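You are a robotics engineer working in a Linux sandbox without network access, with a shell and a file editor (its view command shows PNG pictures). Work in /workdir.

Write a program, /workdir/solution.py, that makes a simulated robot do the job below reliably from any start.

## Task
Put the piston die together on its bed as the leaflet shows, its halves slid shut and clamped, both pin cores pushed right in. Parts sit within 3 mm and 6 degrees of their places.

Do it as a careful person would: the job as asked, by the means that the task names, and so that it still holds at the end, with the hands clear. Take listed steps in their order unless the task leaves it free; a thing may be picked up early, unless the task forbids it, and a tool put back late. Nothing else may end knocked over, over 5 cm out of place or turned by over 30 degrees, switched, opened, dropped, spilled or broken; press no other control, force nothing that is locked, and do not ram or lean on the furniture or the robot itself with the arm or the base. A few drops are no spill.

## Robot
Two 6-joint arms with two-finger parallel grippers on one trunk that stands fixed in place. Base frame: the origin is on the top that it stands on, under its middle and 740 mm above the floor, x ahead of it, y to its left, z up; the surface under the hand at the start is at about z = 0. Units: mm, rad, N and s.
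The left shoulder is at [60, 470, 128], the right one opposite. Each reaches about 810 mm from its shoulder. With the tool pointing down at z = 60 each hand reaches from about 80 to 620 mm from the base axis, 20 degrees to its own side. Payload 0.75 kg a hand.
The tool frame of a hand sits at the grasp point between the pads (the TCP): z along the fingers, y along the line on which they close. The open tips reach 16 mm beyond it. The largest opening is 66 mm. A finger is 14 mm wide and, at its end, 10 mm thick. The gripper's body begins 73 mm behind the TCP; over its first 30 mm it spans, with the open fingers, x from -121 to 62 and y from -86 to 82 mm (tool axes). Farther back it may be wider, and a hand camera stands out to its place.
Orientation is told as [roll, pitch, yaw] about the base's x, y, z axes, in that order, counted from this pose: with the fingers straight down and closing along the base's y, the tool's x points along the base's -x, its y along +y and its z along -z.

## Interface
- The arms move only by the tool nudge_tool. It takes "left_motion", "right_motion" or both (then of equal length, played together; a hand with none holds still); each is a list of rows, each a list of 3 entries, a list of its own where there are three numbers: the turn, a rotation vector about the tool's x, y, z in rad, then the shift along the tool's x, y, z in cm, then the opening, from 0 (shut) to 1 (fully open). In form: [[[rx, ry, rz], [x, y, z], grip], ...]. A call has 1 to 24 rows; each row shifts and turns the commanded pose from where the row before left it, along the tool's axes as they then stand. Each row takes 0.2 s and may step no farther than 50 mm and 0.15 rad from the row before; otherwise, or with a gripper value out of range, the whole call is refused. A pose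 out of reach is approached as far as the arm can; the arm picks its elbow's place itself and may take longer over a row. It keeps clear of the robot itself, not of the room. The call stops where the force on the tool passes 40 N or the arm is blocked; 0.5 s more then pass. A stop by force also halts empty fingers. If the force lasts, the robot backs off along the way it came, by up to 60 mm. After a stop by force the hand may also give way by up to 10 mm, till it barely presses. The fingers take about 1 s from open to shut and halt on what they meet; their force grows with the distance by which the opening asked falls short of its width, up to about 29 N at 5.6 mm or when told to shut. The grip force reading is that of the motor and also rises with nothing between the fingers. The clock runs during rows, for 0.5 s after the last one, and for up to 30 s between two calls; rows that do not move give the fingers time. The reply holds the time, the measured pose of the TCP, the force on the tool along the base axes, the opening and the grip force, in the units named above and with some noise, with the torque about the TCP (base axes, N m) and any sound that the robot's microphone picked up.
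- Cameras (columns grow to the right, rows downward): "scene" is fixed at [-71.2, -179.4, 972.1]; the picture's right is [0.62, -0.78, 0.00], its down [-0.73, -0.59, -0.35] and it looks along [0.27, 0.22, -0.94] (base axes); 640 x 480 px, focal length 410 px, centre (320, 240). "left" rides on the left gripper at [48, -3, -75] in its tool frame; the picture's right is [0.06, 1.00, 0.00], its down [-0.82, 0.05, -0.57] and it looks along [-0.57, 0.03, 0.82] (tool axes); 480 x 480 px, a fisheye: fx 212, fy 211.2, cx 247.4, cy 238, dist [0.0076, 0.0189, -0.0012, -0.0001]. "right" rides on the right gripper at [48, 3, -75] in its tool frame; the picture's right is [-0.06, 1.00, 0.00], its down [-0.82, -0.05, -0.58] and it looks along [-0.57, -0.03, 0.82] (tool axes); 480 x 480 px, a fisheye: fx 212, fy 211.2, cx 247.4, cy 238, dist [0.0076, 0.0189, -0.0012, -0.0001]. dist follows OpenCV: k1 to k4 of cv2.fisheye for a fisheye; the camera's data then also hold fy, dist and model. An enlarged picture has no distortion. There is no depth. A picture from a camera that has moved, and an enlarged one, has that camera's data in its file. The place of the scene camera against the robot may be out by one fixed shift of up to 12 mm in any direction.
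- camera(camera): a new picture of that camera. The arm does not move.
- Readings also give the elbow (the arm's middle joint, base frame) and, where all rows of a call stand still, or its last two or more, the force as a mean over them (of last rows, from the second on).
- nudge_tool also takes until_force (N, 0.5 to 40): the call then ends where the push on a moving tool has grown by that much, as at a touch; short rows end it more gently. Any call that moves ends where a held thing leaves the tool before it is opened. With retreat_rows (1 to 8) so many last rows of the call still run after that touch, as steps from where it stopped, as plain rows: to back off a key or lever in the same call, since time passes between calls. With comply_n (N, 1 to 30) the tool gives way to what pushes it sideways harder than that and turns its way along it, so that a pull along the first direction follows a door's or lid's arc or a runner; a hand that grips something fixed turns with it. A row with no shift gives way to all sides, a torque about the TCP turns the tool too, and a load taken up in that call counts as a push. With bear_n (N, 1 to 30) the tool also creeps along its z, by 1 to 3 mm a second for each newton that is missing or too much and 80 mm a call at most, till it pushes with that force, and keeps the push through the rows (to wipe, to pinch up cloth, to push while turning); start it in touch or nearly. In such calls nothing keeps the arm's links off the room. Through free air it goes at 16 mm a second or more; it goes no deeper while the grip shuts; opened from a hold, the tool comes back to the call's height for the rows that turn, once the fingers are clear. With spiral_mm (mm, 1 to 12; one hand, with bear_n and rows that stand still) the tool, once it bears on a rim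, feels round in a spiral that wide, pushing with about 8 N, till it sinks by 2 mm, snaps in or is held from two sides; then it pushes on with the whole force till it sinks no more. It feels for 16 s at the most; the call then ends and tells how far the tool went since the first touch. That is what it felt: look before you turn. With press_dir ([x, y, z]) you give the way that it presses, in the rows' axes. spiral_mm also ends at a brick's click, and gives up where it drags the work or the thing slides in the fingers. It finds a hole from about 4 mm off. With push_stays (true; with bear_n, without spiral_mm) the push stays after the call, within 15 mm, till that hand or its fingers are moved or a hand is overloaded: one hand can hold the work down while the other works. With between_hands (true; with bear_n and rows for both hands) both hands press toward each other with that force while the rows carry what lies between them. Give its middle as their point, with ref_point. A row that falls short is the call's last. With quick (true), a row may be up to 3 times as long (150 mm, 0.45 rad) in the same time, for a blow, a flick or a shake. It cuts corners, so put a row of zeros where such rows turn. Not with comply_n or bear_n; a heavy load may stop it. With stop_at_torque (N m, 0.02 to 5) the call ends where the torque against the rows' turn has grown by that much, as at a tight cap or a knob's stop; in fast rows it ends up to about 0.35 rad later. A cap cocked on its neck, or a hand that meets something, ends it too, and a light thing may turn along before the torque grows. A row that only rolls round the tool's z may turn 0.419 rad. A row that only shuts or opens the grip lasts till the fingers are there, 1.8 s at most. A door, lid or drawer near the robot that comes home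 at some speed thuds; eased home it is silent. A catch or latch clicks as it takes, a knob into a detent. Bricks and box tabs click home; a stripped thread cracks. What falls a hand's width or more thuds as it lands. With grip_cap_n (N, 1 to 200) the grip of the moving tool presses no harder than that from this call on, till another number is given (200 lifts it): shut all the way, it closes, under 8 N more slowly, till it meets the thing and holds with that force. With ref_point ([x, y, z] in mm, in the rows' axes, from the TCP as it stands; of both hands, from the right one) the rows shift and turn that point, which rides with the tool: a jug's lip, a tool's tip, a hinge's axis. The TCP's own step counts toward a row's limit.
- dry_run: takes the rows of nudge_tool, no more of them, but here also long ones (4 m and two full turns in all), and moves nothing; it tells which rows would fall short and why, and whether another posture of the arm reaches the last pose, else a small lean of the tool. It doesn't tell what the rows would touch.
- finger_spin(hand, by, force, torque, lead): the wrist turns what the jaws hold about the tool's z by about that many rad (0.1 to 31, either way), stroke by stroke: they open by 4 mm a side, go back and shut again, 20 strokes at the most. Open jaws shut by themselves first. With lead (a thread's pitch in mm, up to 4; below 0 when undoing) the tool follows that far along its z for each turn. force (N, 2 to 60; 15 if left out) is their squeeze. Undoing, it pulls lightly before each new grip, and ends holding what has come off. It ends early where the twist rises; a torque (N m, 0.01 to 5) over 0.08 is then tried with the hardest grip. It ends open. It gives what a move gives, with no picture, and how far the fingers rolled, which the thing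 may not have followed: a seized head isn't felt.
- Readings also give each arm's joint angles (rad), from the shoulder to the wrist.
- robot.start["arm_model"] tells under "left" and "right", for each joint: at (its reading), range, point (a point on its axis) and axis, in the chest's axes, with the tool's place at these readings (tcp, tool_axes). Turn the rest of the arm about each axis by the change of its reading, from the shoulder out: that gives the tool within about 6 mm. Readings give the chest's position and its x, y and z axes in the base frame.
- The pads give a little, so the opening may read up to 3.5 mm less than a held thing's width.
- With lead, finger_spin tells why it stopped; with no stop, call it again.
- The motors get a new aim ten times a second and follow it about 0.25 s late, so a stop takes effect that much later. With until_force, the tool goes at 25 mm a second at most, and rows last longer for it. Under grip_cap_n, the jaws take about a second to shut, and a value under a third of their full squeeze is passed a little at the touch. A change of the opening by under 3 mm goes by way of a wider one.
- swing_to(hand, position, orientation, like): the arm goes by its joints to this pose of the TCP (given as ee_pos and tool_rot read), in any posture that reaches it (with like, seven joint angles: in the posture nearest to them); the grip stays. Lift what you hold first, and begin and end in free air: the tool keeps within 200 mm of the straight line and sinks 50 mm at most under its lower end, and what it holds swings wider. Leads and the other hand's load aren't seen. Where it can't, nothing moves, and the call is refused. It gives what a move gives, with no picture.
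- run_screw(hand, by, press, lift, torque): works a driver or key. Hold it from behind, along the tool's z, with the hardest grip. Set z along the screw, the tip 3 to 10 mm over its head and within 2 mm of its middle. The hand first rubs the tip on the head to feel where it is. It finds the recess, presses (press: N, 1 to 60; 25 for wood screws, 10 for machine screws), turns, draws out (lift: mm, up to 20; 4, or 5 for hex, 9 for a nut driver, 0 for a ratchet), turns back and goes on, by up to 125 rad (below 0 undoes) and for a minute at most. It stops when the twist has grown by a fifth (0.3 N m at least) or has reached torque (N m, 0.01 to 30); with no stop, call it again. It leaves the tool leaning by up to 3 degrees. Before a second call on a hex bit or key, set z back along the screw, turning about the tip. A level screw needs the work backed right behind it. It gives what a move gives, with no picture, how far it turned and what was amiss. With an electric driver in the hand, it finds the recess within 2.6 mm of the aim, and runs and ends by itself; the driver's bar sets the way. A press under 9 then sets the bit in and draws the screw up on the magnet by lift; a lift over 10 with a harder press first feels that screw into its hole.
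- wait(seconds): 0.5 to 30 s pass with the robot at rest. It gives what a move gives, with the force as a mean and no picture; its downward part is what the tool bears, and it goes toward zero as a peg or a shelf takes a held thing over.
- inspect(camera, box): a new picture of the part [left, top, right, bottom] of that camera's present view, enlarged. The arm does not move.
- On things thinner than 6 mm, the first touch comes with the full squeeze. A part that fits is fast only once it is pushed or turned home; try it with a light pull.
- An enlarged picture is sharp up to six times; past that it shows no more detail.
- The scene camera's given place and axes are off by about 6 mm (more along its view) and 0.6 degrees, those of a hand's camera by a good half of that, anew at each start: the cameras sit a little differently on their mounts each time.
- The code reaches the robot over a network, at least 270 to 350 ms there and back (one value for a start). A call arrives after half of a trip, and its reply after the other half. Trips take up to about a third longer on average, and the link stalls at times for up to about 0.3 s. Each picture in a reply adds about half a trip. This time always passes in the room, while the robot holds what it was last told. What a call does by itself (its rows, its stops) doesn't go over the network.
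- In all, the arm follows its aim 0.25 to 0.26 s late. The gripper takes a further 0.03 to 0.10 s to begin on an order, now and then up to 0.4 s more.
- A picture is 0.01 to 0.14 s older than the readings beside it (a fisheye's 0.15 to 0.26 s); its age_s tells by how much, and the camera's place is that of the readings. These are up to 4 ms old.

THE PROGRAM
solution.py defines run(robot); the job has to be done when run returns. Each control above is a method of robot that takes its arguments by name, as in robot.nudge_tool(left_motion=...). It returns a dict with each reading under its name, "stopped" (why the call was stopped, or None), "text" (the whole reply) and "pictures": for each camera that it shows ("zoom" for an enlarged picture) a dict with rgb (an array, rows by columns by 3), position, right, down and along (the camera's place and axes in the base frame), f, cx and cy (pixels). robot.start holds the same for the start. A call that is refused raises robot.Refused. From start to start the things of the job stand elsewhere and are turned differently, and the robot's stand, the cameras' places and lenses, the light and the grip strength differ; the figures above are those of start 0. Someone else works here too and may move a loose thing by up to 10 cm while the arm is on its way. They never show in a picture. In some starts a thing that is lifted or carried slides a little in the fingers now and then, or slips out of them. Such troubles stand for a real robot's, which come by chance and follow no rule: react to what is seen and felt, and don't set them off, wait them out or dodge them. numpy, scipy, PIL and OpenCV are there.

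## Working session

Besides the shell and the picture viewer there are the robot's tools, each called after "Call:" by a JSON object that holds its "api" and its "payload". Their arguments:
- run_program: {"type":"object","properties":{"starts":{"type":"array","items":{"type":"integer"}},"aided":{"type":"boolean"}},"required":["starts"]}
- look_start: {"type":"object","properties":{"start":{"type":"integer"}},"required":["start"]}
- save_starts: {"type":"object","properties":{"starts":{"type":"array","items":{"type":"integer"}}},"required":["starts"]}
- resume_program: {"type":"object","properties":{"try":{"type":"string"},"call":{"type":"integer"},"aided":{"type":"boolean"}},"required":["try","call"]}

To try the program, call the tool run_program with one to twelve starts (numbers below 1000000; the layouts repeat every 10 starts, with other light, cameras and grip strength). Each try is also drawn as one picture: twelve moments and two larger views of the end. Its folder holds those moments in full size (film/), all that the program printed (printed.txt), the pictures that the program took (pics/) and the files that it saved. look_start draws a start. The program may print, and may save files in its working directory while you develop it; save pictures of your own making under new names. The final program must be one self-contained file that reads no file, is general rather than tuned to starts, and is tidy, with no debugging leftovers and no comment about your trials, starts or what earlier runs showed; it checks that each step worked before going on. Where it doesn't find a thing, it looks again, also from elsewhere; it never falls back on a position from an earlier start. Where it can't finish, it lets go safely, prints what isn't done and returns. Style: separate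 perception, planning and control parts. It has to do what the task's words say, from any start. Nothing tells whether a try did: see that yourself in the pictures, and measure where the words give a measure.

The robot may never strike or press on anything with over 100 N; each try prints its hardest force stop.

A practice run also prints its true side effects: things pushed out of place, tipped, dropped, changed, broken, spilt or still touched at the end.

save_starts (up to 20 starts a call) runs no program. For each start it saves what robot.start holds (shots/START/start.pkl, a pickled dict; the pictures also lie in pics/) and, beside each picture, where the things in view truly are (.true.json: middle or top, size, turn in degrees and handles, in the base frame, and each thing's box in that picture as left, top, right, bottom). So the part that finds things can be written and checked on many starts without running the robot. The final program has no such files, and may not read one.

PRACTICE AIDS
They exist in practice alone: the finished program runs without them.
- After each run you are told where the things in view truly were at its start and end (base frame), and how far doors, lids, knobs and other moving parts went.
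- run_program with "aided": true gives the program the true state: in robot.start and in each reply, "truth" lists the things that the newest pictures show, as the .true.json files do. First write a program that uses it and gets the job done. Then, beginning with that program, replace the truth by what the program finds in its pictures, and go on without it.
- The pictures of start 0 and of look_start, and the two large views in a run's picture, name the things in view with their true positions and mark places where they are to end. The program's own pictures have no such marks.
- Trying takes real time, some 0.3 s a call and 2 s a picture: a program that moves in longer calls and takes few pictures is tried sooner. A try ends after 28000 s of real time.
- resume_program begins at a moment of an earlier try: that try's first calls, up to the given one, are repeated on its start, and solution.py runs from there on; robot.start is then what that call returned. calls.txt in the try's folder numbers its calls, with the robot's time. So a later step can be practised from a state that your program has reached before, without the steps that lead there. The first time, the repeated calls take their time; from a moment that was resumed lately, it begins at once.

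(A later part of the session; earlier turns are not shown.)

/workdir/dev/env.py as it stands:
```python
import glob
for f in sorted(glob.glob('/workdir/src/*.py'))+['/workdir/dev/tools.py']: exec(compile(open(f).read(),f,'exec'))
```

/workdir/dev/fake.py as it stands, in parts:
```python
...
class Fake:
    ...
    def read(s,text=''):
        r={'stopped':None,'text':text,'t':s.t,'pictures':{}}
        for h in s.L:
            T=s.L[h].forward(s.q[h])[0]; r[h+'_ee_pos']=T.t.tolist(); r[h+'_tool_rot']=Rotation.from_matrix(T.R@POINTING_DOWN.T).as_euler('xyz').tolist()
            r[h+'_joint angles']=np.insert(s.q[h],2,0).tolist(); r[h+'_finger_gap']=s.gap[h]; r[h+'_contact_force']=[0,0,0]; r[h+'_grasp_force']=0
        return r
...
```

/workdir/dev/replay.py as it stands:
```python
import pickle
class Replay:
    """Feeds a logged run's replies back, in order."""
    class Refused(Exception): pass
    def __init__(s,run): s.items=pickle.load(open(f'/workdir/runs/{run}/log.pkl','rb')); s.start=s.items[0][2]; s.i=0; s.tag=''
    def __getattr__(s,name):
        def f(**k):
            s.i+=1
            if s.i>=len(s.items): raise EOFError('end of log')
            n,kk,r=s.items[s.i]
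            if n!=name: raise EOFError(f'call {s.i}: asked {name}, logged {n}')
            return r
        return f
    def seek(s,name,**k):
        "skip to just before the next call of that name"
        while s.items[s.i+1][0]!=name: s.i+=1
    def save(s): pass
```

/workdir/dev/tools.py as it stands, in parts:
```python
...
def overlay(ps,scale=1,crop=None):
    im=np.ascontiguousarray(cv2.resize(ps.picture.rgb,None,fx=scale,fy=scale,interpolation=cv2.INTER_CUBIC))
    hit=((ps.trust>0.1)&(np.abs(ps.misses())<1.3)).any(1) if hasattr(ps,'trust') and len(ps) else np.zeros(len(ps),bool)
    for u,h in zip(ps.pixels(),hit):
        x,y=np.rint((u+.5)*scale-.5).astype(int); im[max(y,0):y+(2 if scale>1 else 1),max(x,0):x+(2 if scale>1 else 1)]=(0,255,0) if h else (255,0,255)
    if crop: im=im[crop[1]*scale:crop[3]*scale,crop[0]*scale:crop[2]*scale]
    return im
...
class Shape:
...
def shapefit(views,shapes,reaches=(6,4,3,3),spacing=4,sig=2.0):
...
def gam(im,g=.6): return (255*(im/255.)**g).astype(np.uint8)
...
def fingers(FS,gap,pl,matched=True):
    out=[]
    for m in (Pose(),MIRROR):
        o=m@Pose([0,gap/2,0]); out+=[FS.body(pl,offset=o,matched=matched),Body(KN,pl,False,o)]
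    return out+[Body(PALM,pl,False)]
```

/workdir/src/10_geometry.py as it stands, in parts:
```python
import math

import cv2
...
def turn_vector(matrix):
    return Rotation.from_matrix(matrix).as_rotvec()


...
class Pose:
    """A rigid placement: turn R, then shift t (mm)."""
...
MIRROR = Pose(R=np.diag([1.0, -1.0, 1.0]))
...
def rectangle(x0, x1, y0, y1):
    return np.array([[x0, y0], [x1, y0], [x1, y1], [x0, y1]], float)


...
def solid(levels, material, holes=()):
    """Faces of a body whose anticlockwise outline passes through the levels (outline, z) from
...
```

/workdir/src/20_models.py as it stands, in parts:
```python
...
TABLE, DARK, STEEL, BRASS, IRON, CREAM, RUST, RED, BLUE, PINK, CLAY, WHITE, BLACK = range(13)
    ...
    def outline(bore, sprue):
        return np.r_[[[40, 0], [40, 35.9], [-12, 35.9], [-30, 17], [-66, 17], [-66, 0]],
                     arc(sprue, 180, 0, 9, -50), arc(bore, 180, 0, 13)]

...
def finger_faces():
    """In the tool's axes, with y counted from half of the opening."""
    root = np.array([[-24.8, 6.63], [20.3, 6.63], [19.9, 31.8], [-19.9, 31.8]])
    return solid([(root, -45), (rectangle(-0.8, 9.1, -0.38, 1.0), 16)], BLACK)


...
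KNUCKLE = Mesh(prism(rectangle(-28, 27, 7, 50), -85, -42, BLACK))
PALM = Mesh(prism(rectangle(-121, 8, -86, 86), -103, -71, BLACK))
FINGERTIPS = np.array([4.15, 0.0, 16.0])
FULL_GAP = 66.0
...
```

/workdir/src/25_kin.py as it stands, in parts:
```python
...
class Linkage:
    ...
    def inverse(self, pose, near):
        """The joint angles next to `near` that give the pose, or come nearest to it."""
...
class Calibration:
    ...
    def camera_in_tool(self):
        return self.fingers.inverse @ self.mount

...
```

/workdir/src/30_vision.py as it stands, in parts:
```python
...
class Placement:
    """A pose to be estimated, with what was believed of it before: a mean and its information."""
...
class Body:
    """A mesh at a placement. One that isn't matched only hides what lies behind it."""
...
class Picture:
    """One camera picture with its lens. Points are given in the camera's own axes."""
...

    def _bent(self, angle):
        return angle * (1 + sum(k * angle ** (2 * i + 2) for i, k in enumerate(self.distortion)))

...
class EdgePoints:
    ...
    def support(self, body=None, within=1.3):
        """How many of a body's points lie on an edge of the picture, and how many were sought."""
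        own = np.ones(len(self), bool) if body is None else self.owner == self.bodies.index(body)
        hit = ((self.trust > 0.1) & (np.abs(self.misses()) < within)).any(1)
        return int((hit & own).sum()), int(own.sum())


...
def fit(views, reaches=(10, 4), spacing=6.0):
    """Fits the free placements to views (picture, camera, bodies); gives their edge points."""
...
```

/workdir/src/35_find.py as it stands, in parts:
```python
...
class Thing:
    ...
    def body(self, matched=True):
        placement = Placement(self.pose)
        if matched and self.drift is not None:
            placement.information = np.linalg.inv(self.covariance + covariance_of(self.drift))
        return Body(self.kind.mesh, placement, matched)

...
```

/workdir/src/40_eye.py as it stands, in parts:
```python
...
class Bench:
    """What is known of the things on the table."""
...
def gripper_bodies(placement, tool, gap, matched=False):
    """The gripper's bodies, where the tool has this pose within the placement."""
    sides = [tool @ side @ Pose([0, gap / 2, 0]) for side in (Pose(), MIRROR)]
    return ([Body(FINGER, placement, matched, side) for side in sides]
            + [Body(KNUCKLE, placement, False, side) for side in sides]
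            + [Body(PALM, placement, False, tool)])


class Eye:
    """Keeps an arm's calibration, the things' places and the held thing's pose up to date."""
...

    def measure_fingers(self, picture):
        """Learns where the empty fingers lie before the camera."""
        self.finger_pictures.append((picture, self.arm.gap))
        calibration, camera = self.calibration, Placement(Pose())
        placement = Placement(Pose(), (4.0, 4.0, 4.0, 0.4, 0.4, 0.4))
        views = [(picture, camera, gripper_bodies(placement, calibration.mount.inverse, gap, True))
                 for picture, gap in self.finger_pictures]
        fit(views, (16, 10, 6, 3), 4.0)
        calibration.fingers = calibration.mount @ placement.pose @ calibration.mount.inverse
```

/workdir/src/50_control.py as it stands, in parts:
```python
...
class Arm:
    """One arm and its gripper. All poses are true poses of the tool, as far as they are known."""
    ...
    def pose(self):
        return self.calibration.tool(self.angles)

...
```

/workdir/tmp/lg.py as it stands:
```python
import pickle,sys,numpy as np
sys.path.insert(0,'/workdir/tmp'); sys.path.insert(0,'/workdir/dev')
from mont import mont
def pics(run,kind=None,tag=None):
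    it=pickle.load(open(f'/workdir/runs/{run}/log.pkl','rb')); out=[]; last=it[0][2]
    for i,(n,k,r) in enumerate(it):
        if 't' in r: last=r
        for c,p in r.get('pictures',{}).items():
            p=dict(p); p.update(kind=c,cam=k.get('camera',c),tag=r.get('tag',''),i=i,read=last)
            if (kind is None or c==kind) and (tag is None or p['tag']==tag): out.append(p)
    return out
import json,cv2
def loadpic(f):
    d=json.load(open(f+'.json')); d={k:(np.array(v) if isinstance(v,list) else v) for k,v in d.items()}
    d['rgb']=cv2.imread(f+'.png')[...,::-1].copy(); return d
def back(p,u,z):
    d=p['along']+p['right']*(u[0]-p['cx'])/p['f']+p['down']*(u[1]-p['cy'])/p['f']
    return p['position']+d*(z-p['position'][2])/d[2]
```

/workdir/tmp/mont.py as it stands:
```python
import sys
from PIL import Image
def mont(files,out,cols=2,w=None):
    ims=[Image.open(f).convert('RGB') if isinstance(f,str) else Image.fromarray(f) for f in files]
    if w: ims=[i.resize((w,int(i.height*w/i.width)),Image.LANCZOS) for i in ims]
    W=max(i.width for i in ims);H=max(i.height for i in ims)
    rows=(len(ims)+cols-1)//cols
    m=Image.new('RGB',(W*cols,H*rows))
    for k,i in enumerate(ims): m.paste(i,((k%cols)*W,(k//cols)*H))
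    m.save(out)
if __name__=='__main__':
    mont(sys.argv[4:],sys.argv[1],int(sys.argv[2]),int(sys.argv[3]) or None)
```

Call:
{"api": "run_program", "payload": {"starts": [9]}}

```text
start 9: the program ran to its end; ended at 185 s after 129 calls; force stops 4, the hardest at 51 N; side effects: none; picture: runs/013_start9/film.png
truly, at the start (base frame, mm): side core middle [275.0, 371.0, 28.0], turned 90.0 degrees; side core middle [275.0, 269.0, 28.0], turned -90.0 degrees; wedge core middle [275.0, 320.0, 28.0], turned -90.0 degrees; left die half middle [181.0, 186.0, 24.0], turned -81.0 degrees; die clamp middle [11.0, 130.0, 17.0], turned -71.0 degrees; pin core middle [170.0, 286.0, 15.0], turned 0.0 degrees; dowel middle [206.0, -385.0, 19.0], turned -90.0 degrees; right die half middle [211.0, -169.0, 24.0], turned -81.0 degrees; die clamp middle [89.0, 276.0, 17.0], turned -67.0 degrees; pin core middle [170.0, -286.0, 15.0], turned 180.0 degrees; dowel middle [254.0, -385.0, 19.0], turned -90.0 degrees; ring insert middle [14.0, 276.0, 5.0], turned -119.0 degrees; crown die middle [316.0, -291.0, 12.0], turned -115.0 degrees; feeder sleeve middle [70.0, -37.0, 18.0], turned -101.0 degrees; foam filter middle [75.0, -228.0, 9.0], turned -90.0 degrees; pouring cup middle [11.0, -238.0, 20.0], turned -77.0 degrees
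truly, at the end (base frame, mm): side core middle [275.0, 371.0, 28.0], turned 90.0 degrees; side core middle [275.0, 269.0, 28.0], turned -90.0 degrees; wedge core middle [275.0, 320.0, 28.0], turned -90.0 degrees; left die half middle [181.0, 186.0, 24.0], turned -81.0 degrees; die clamp middle [11.0, 130.0, 17.0], turned -71.0 degrees; pin core middle [170.0, 286.0, 15.0], turned 0.0 degrees; dowel middle [206.0, -384.0, 19.0], turned -96.0 degrees; right die half middle [211.0, -170.0, 24.0], turned -80.0 degrees; die clamp middle [89.0, 276.0, 17.0], turned -67.0 degrees; pin core middle [170.0, -286.0, 15.0], turned 180.0 degrees; dowel middle [254.0, -385.0, 19.0], turned -90.0 degrees; ring insert middle [14.0, 276.0, 5.0], turned -119.0 degrees; crown die middle [316.0, -291.0, 12.0], turned -115.0 degrees; feeder sleeve middle [70.0, -37.0, 18.0], turned -101.0 degrees; foam filter middle [75.0, -228.0, 9.0], turned -90.0 degrees; pouring cup middle [11.0, -238.0, 20.0], turned -77.0 degrees
fingers [ 1.34  1.34 -4.5 ]
free True tip [-18.21 -64.87  59.98] tilt [-0.01 -0.01 -1.  ] F [-0.3, -0.4, 1.7] 0.0
  before True tip [-19.33 -60.36  30.79] tilt [ 0.01  0.   -1.  ] F [-0.2, -4.8, 15.1] 0.0
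z True tip [-19.36 -60.33  31.06] tilt [ 0.01  0.01 -1.  ] F [-0.7, -1.8, 0.0] 0.0
  before True tip [ 22.79 -59.99  30.77] tilt [-0.  0. -1.] F [-3.4, -5.5, 15.0] 1.0
-x side, far rail True tip [ 26.11 -54.82  30.91] tilt [-0.01 -0.01 -1.  ] F [-15.3, -17.0, 20.8] 2.2
  before True tip [-50.13 -60.99  31.48] tilt [-0.   -0.01 -1.  ] F [-1.7, -7.6, 18.6] 1.5
+x side, near rail True tip [-50.31 -61.38  31.76] tilt [ 0.02  0.02 -1.  ] F [6.8, -3.1, 13.5] 0.8
  before True tip [-53.07 -58.83  31.39] tilt [-0.    0.01 -1.  ] F [-2.3, -4.7, 20.4] 0.0
y side, near rail True tip [-53.91 -59.07  31.54] tilt [ 0.02  0.03 -1.  ] F [6.2, 1.5, 9.6] 0.0
  before True tip [ -46.43 -122.9     8.98] tilt [-0. -0. -1.] F [1.1, -3.6, 13.5] 0.0
-x side deep True tip [ -44.14 -112.78    9.78] tilt [-0.   -0.04 -1.  ] F [0.2, 0.2, 2.8] 0.0
  before True tip [ -51.24 -123.74    9.34] tilt [-0. -0. -1.] F [-0.4, -6.8, 18.4] 1.1
y side deep True tip [ -49.83 -110.45    9.67] tilt [-0.01 -0.01 -1.  ] F [0.9, 2.6, 0.2] 0.1
3 0 top in tool [ 2.88  2.63 11.25] gap 8.4 33.7
8 0 top in tool [1.97 2.46 6.18] gap 8.6 32.8
16 0 top in tool [3.62 2.52 5.72] gap 8.5 33.3
5 4 top in tool [ 7.17  0.72 10.34] gap 0.0 22.6
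5 8 top in tool [10.98  0.22  9.08] gap 0.1 25.3
5 11 top in tool [13.96  0.85  9.2 ] gap 0.0 26.4
5 -4 top in tool [-1.02  2.58  9.72] gap 8.3 33.1
5 -8 top in tool [-3.95  2.54  9.02] gap 8.6 33.2
5 -11 top in tool [-8.39  2.47  9.25] gap 8.6 32.1
```

```bash
cd /workdir; cat runs/013_start9/printed.txt | head -12
```

```text
fingers [ 1.34  1.34 -4.5 ]
free True tip [-18.21 -64.87  59.98] tilt [-0.01 -0.01 -1.  ] F [-0.3, -0.4, 1.7] 0.0
  before True tip [-19.33 -60.36  30.79] tilt [ 0.01  0.   -1.  ] F [-0.2, -4.8, 15.1] 0.0
z True tip [-19.36 -60.33  31.06] tilt [ 0.01  0.01 -1.  ] F [-0.7, -1.8, 0.0] 0.0
  before True tip [ 22.79 -59.99  30.77] tilt [-0.  0. -1.] F [-3.4, -5.5, 15.0] 1.0
-x side, far rail True tip [ 26.11 -54.82  30.91] tilt [-0.01 -0.01 -1.  ] F [-15.3, -17.0, 20.8] 2.2
  before True tip [-50.13 -60.99  31.48] tilt [-0.   -0.01 -1.  ] F [-1.7, -7.6, 18.6] 1.5
+x side, near rail True tip [-50.31 -61.38  31.76] tilt [ 0.02  0.02 -1.  ] F [6.8, -3.1, 13.5] 0.8
  before True tip [-53.07 -58.83  31.39] tilt [-0.    0.01 -1.  ] F [-2.3, -4.7, 20.4] 0.0
y side, near rail True tip [-53.91 -59.07  31.54] tilt [ 0.02  0.03 -1.  ] F [6.2, 1.5, 9.6] 0.0
  before True tip [ -46.43 -122.9     8.98] tilt [-0. -0. -1.] F [1.1, -3.6, 13.5] 0.0
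-x side deep True tip [ -44.14 -112.78    9.78] tilt [-0.   -0.04 -1.  ] F [0.2, 0.2, 2.8] 0.0
```

```bash
cd /workdir && python - <<'P'
import sys; sys.path.insert(0,'tmp')
from lg import *
Z=pics('013_start9','zoom'); print(len(Z))
g=lambda im:(255*(im/255.)**.6).astype(np.uint8)
mont([g(Z[i]['rgb']) for i in (2,9,10,13,15,17)],'tmp/a.png',3)
P
```

```text
22
```

View /workdir/tmp/a.png

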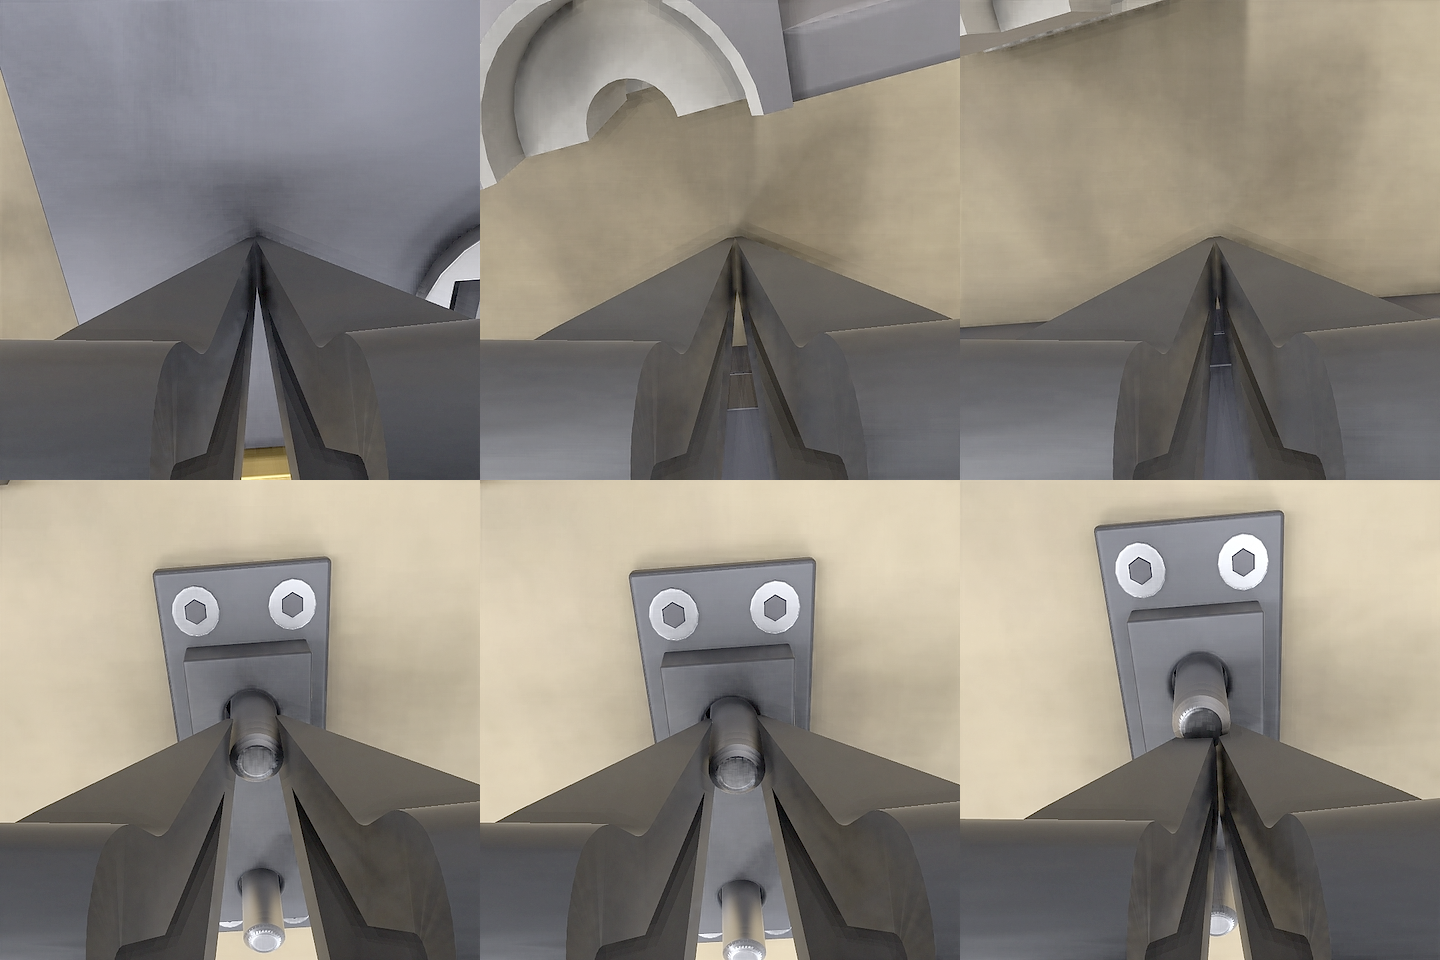

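```bash
cd /workdir && cat > tmp/t17.py <<'P'
exec(open('dev/env.py').read()); exec(open('dev/replay.py').read())
R=Replay('013_start9'); a=Arm(R,'right'); B=Bench(); E=Eye(R,B,a); print(a.calibration.mount.t, a.calibration.fingers.t)
P=pics('013_start9','right'); ims=[]
for p in P[1:4]:
    a.gap=p['read']['right_finger_gap']; E.measure_fingers(Picture(p)); print(a.gap,a.calibration.fingers.t,np.degrees(turn_vector(a.calibration.fingers.R)))
for p in P[0:4]+[P[4],P[-3]]:
    g=p['read']['right_finger_gap']; cam=Placement(Pose()); ps=fit([(Picture(p),cam,gripper_bodies(cam,a.calibration.camera_in_tool.inverse,g,True))],(3,),4)[0]; print(g)
    ims.append(gam(overlay(ps,3,(130,160,370,320)),.5))
mont(ims,'tmp/a.png',2)
P
python tmp/t17.py
```

```text
[ 47.36   3.42 -74.49] [-1.14  3.57  2.42]
65.9 [-1.29  3.56  3.12] [-0.02 -0.05 -0.17]
35.0 [-1.26  3.55  2.92] [-0.03 -0.08 -0.17]
15.1 [ 1.34  1.34 -4.5 ] [ 0.95  0.18 -0.56]
65.9
65.9
35.0
15.1
0.0
23.9
```

View /workdir/tmp/a.png

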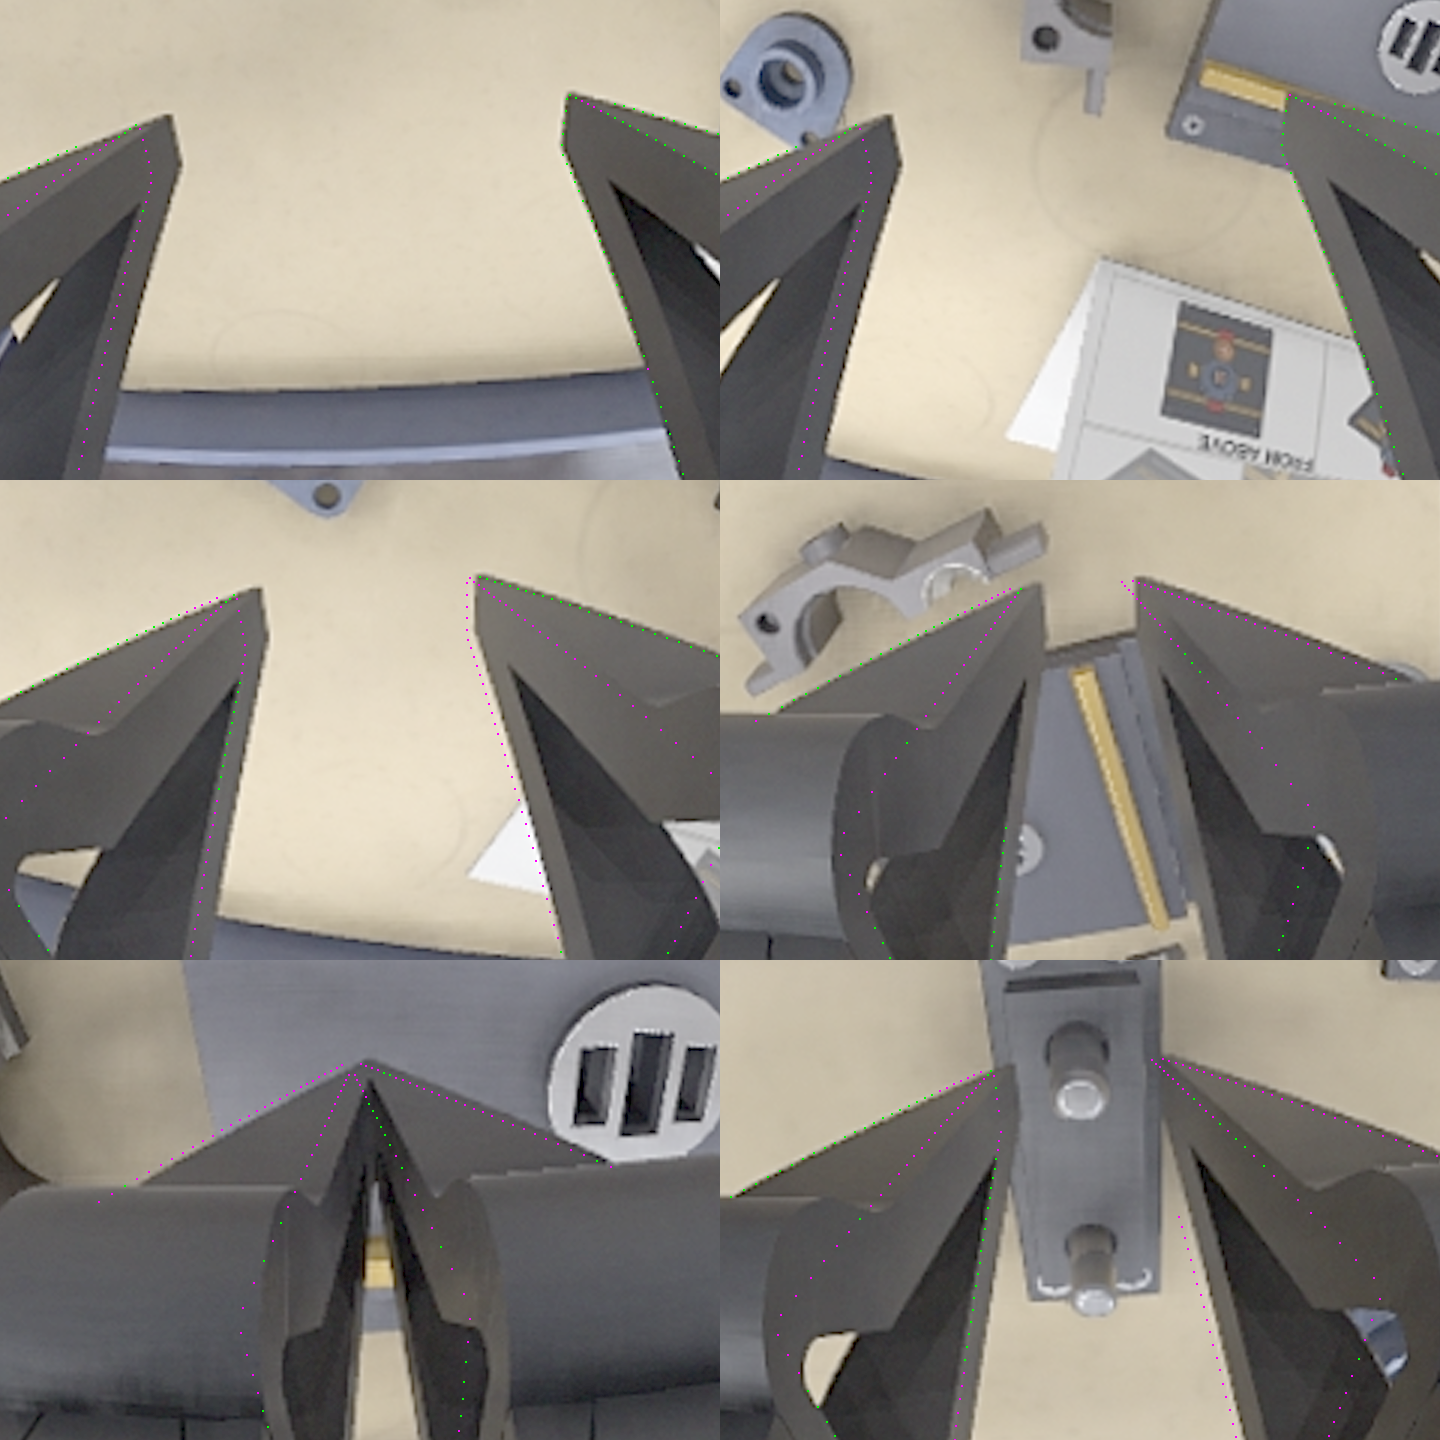

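```bash
cd /workdir && cat > tmp/t17.py <<'P'
exec(open('dev/env.py').read()); exec(open('dev/replay.py').read())
def finger(x0=-.8,x1=9.1,y0=-.38,y1=1.0,rx0=-24.8,rx1=20.3,ry0=6.63,ry1=31.8,ry2=0.):
    return solid([(np.array([[rx0,ry0+ry2],[rx1,ry0],[rx1-.4,ry1],[rx0+4.9,ry1]]),-45),(rectangle(x0,x1,y0,y1),16)],BLACK)
FS=Shape(finger,fixed=('ry2',)); KN=KNUCKLE
R=Replay('013_start9'); a=Arm(R,'right'); M=a.calibration.mount; pl=Placement(M.inverse@Pose([-1.3,3.55,3])@M,(4,4,4,.4,.4,.4)); cam=Placement(Pose())
P=pics('013_start9','right'); Z=pics('013_start9','zoom')
for sel,name in (([P[0],P[1],P[2]],'66,35'),([P[0],P[1],P[2],P[3],P[-3],P[-4]],'66..15'),([P[0],P[1],P[2],P[3],P[-3],P[-4],P[4],Z[0],Z[9]],'all')):
    views=[]
    for p in sel:
        g=p['read']['right_finger_gap']; b=[]
        for m in (Pose(),MIRROR):
            o=M.inverse@m@Pose([0,g/2,0]); b+=[FS.body(pl,offset=o),Body(KN,pl,False,o)]
        views.append((Picture(p),cam,b+[Body(PALM,pl,False,M.inverse)]))
    sets=shapefit(views,[FS],(4,3,3),3,1.0); f=M@pl.pose@M.inverse; print(name,f.t,np.degrees(turn_vector(f.R)),[s.support() for s in sets])
mont([gam(overlay(sets[0],3,(130,160,370,320)),.5),gam(overlay(sets[3],3,(130,160,370,320)),.5),cv2.resize(gam(overlay(sets[-1],2,(120,200,360,360)),.5),(720,480))],'tmp/a.png',2)
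P
python tmp/t17.py
```

```text
finger x0=-0.89?, x1=9.10?, y0=-0.18, y1=0.47?, rx0=-24.56?, rx1=20.16?, ry0=6.52, ry1=31.71?
66,35 [-1.44  3.55  3.76] [-0.04 -0.28 -0.18] [(201, 276), (191, 276), (184, 278)]
finger x0=-1.06?, x1=8.89?, y0=-0.30, y1=0.72?, rx0=-24.59?, rx1=20.54?, ry0=6.57, ry1=31.67?
66..15 [-1.18  3.58  3.16] [-0.04  0.28 -0.12] [(203, 273), (196, 273), (187, 283), (121, 188), (186, 244), (184, 245)]
finger x0=-1.11?, x1=8.99?, y0=-0.32, y1=-0.02, rx0=-24.80?, rx1=20.68?, ry0=6.71, ry1=32.28
all [-1.17  3.67  2.98] [-0.04  0.54  0.02] [(201, 230), (200, 230), (196, 282), (126, 193), (197, 248), (190, 250), (88, 173), (78, 304), (213, 304)]
```

```bash
cd /workdir && python - <<'P'
s=open('src/40_eye.py').read()
a=s.index('    def measure_fingers'); 
s=s[:a]+'''    def measure_fingers(self, picture):
        """Learns where the empty fingers lie before the camera: first from their bare outline."""
        self.finger_pictures.append((picture, self.arm.gap))
        calibration, camera = self.calibration, Placement(Pose())
        placement = Placement(Pose(), (4.0, 4.0, 4.0, 0.4, 0.4, 0.4))
        views = [(picture, camera, gripper_bodies(placement, calibration.mount.inverse, gap, True))
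                 for picture, gap in self.finger_pictures]
        fit([(picture.without_dark(), *rest) for picture, *rest in views], (24, 16, 10, 5), 4.0)
        fit(views, (3, 2), 4.0)
        calibration.fingers = calibration.mount @ placement.pose @ calibration.mount.inverse
'''
open('src/40_eye.py','w').write(s)
s=open('src/30_vision.py').read()
s=s.replace('''    def _bent(self''','''    def without_dark(self):
        """A copy in which all that is much darker than the table looks alike."""
        flat = copy.copy(self)
        flat.logs = np.dstack([np.clip(self.colours[..., 0] - self.table[0], -0.6, -0.25) * 3] * 3)
        return flat

    def _bent(self''')
open('src/30_vision.py','w').write(s)
s=open('src/10_geometry.py').read()
s=s.replace("import math\n","import copy\nimport math\n")
open('src/10_geometry.py','w').write(s)
s=open('src/20_models.py').read()
s=s.replace("rectangle(-0.8, 9.1, -0.38, 1.0), 16)","rectangle(-1.0, 9.0, -0.3, 0.6), 16)").replace("FINGERTIPS = np.array([4.15, 0.0, 16.0])","FINGERTIPS = np.array([3.5, 0.0, 17.7])")
open('src/20_models.py','w').write(s)
P
cat > tmp/t17.py <<'P'
exec(open('dev/env.py').read()); exec(open('dev/replay.py').read())
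for st in map(int,sys.argv[1:]):
  for h in ('left','right'):
    R=Replay(f'008_start{st}'); a=Arm(R,h); B=Bench(); E=Eye(R,B,a); out=f'{a.calibration.fingers.t}'
    for p in pics(f'008_start{st}',h)[1:]:
        a.gap=p['read'][h+'_finger_gap']; E.measure_fingers(Picture(p)); out+=f' {a.calibration.fingers.t}'
    print(st,h,out,np.degrees(turn_vector(a.calibration.fingers.R)))
P
export OMP_NUM_THREADS=1 OPENBLAS_NUM_THREADS=1; (python tmp/t17.py 20 21 22 23 24 > tmp/o1.txt 2>&1 &  python tmp/t17.py 25 26 27 28 29 > tmp/o2.txt 2>&1; wait); cat tmp/o1.txt tmp/o2.txt
```

```text
20 left [ 0.81  2.35 -3.24] [ 0.83  2.38 -3.19] [ 0.86  2.38 -3.24] [ 0.88  2.36 -3.21] [0.07 0.46 0.04]
20 right [ 3.61 -2.32  0.39] [ 4.59 -2.3   5.77] [ 3.63 -2.3   0.17] [ 3.63 -2.3   0.18] [0.07 0.15 0.09]
21 left [-2.53  3.13 -0.69] [-2.55  3.11 -0.71] [-2.53  3.08 -0.69] [-2.48  3.06 -0.7 ] [ 0.3   0.14 -0.09]
21 right [-3.2  -2.08  5.08] [-3.21 -2.09  5.01] [-3.18 -2.14  5.02] [-3.14 -2.12  4.94] [ 0.16  0.38 -0.19]
22 left [1.93 0.29 2.98] [1.97 0.29 2.91] [2.02 0.26 2.83] [2.05 0.31 2.91] [0.33 0.25 0.18]
22 right [-5.52 -1.31  3.18] [-5.48 -1.36  3.17] [-5.4  -1.35  3.03] [-5.39 -1.34  3.04] [ 0.33  0.25 -0.22]
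23 left [-2.07  2.8   0.36] [-1.99  2.85  0.42] [-1.96  2.86  0.38] [-1.95  2.87  0.49] [ 0.18  0.61 -0.34]
23 right [ 0.78 -2.82  0.78] [ 0.8  -2.86  0.64] [ 0.87 -2.86  0.45] [ 0.89 -2.85  0.48] [ 0.28  0.24 -0.13]
24 left [1.35 5.89 5.33] [1.37 5.9  5.48] [1.38 5.95 5.51] [1.39 5.95 5.58] [0.09 0.05 0.11]
24 right [-0.85  1.81 -7.67] [-0.83  1.8  -7.79] [-0.82  1.82 -7.8 ] [-0.79  1.8  -7.72] [ 0.05  0.02 -0.05]
25 left [-3.13 -2.94  0.9 ] [-3.21 -2.94  1.02] [-3.16 -3.01  0.98] [-3.17 -3.01  1.12] [-0.15  0.28 -0.14]
25 right [-2.45 -4.05  4.48] [-2.37 -4.07  4.25] [-2.41 -4.11  4.4 ] [-2.37 -4.14  4.41] [-0.16  0.08 -0.19]
26 left [-4.89 -0.57  4.59] [-4.83 -0.51  4.56] [-4.79 -0.54  4.37] [-4.78 -0.59  4.43] [-0.25  0.18  0.15]
26 right [ 5.37  0.75 -4.48] [ 5.34  0.69 -4.68] [ 5.35  0.7  -4.77] [ 5.34  0.74 -4.79] [ 0.05 -0.39 -0.15]
27 left [-4.9  -0.95  4.63] [-4.96 -0.97  4.67] [-4.9  -0.95  4.54] [-4.9  -0.97  4.53] [-0.   -0.05  0.23]
27 right [-3.49  3.02 -2.3 ] [-3.51  3.01 -2.3 ] [-3.5   3.01 -2.32] [-3.48  3.04 -2.26] [-0.01  0.51  0.11]
28 left [-3.85  4.36  3.94] [-3.93  4.34  4.  ] [-3.97  4.34  4.26] [-4.    4.31  4.38] [-0.21  0.24 -0.4 ]
28 right [-0.03 -0.07 -4.  ] [-0.09 -0.11 -3.68] [-0.09 -0.09 -3.69] [-0.1  -0.09 -3.53] [0.23 0.33 0.29]
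29 left [ 6.16  4.43 -0.81] [ 6.1   4.39 -0.99] [ 5.66  4.15 -2.83] [ 5.67  4.17 -2.81] [ 0.02  0.14 -0.43]
29 right [-0.88 -2.38 -3.57] [-0.93 -2.39 -3.5 ] [-0.91 -2.4  -3.49] [-0.89 -2.39 -3.49] [ 0.51  0.04 -0.23]
```

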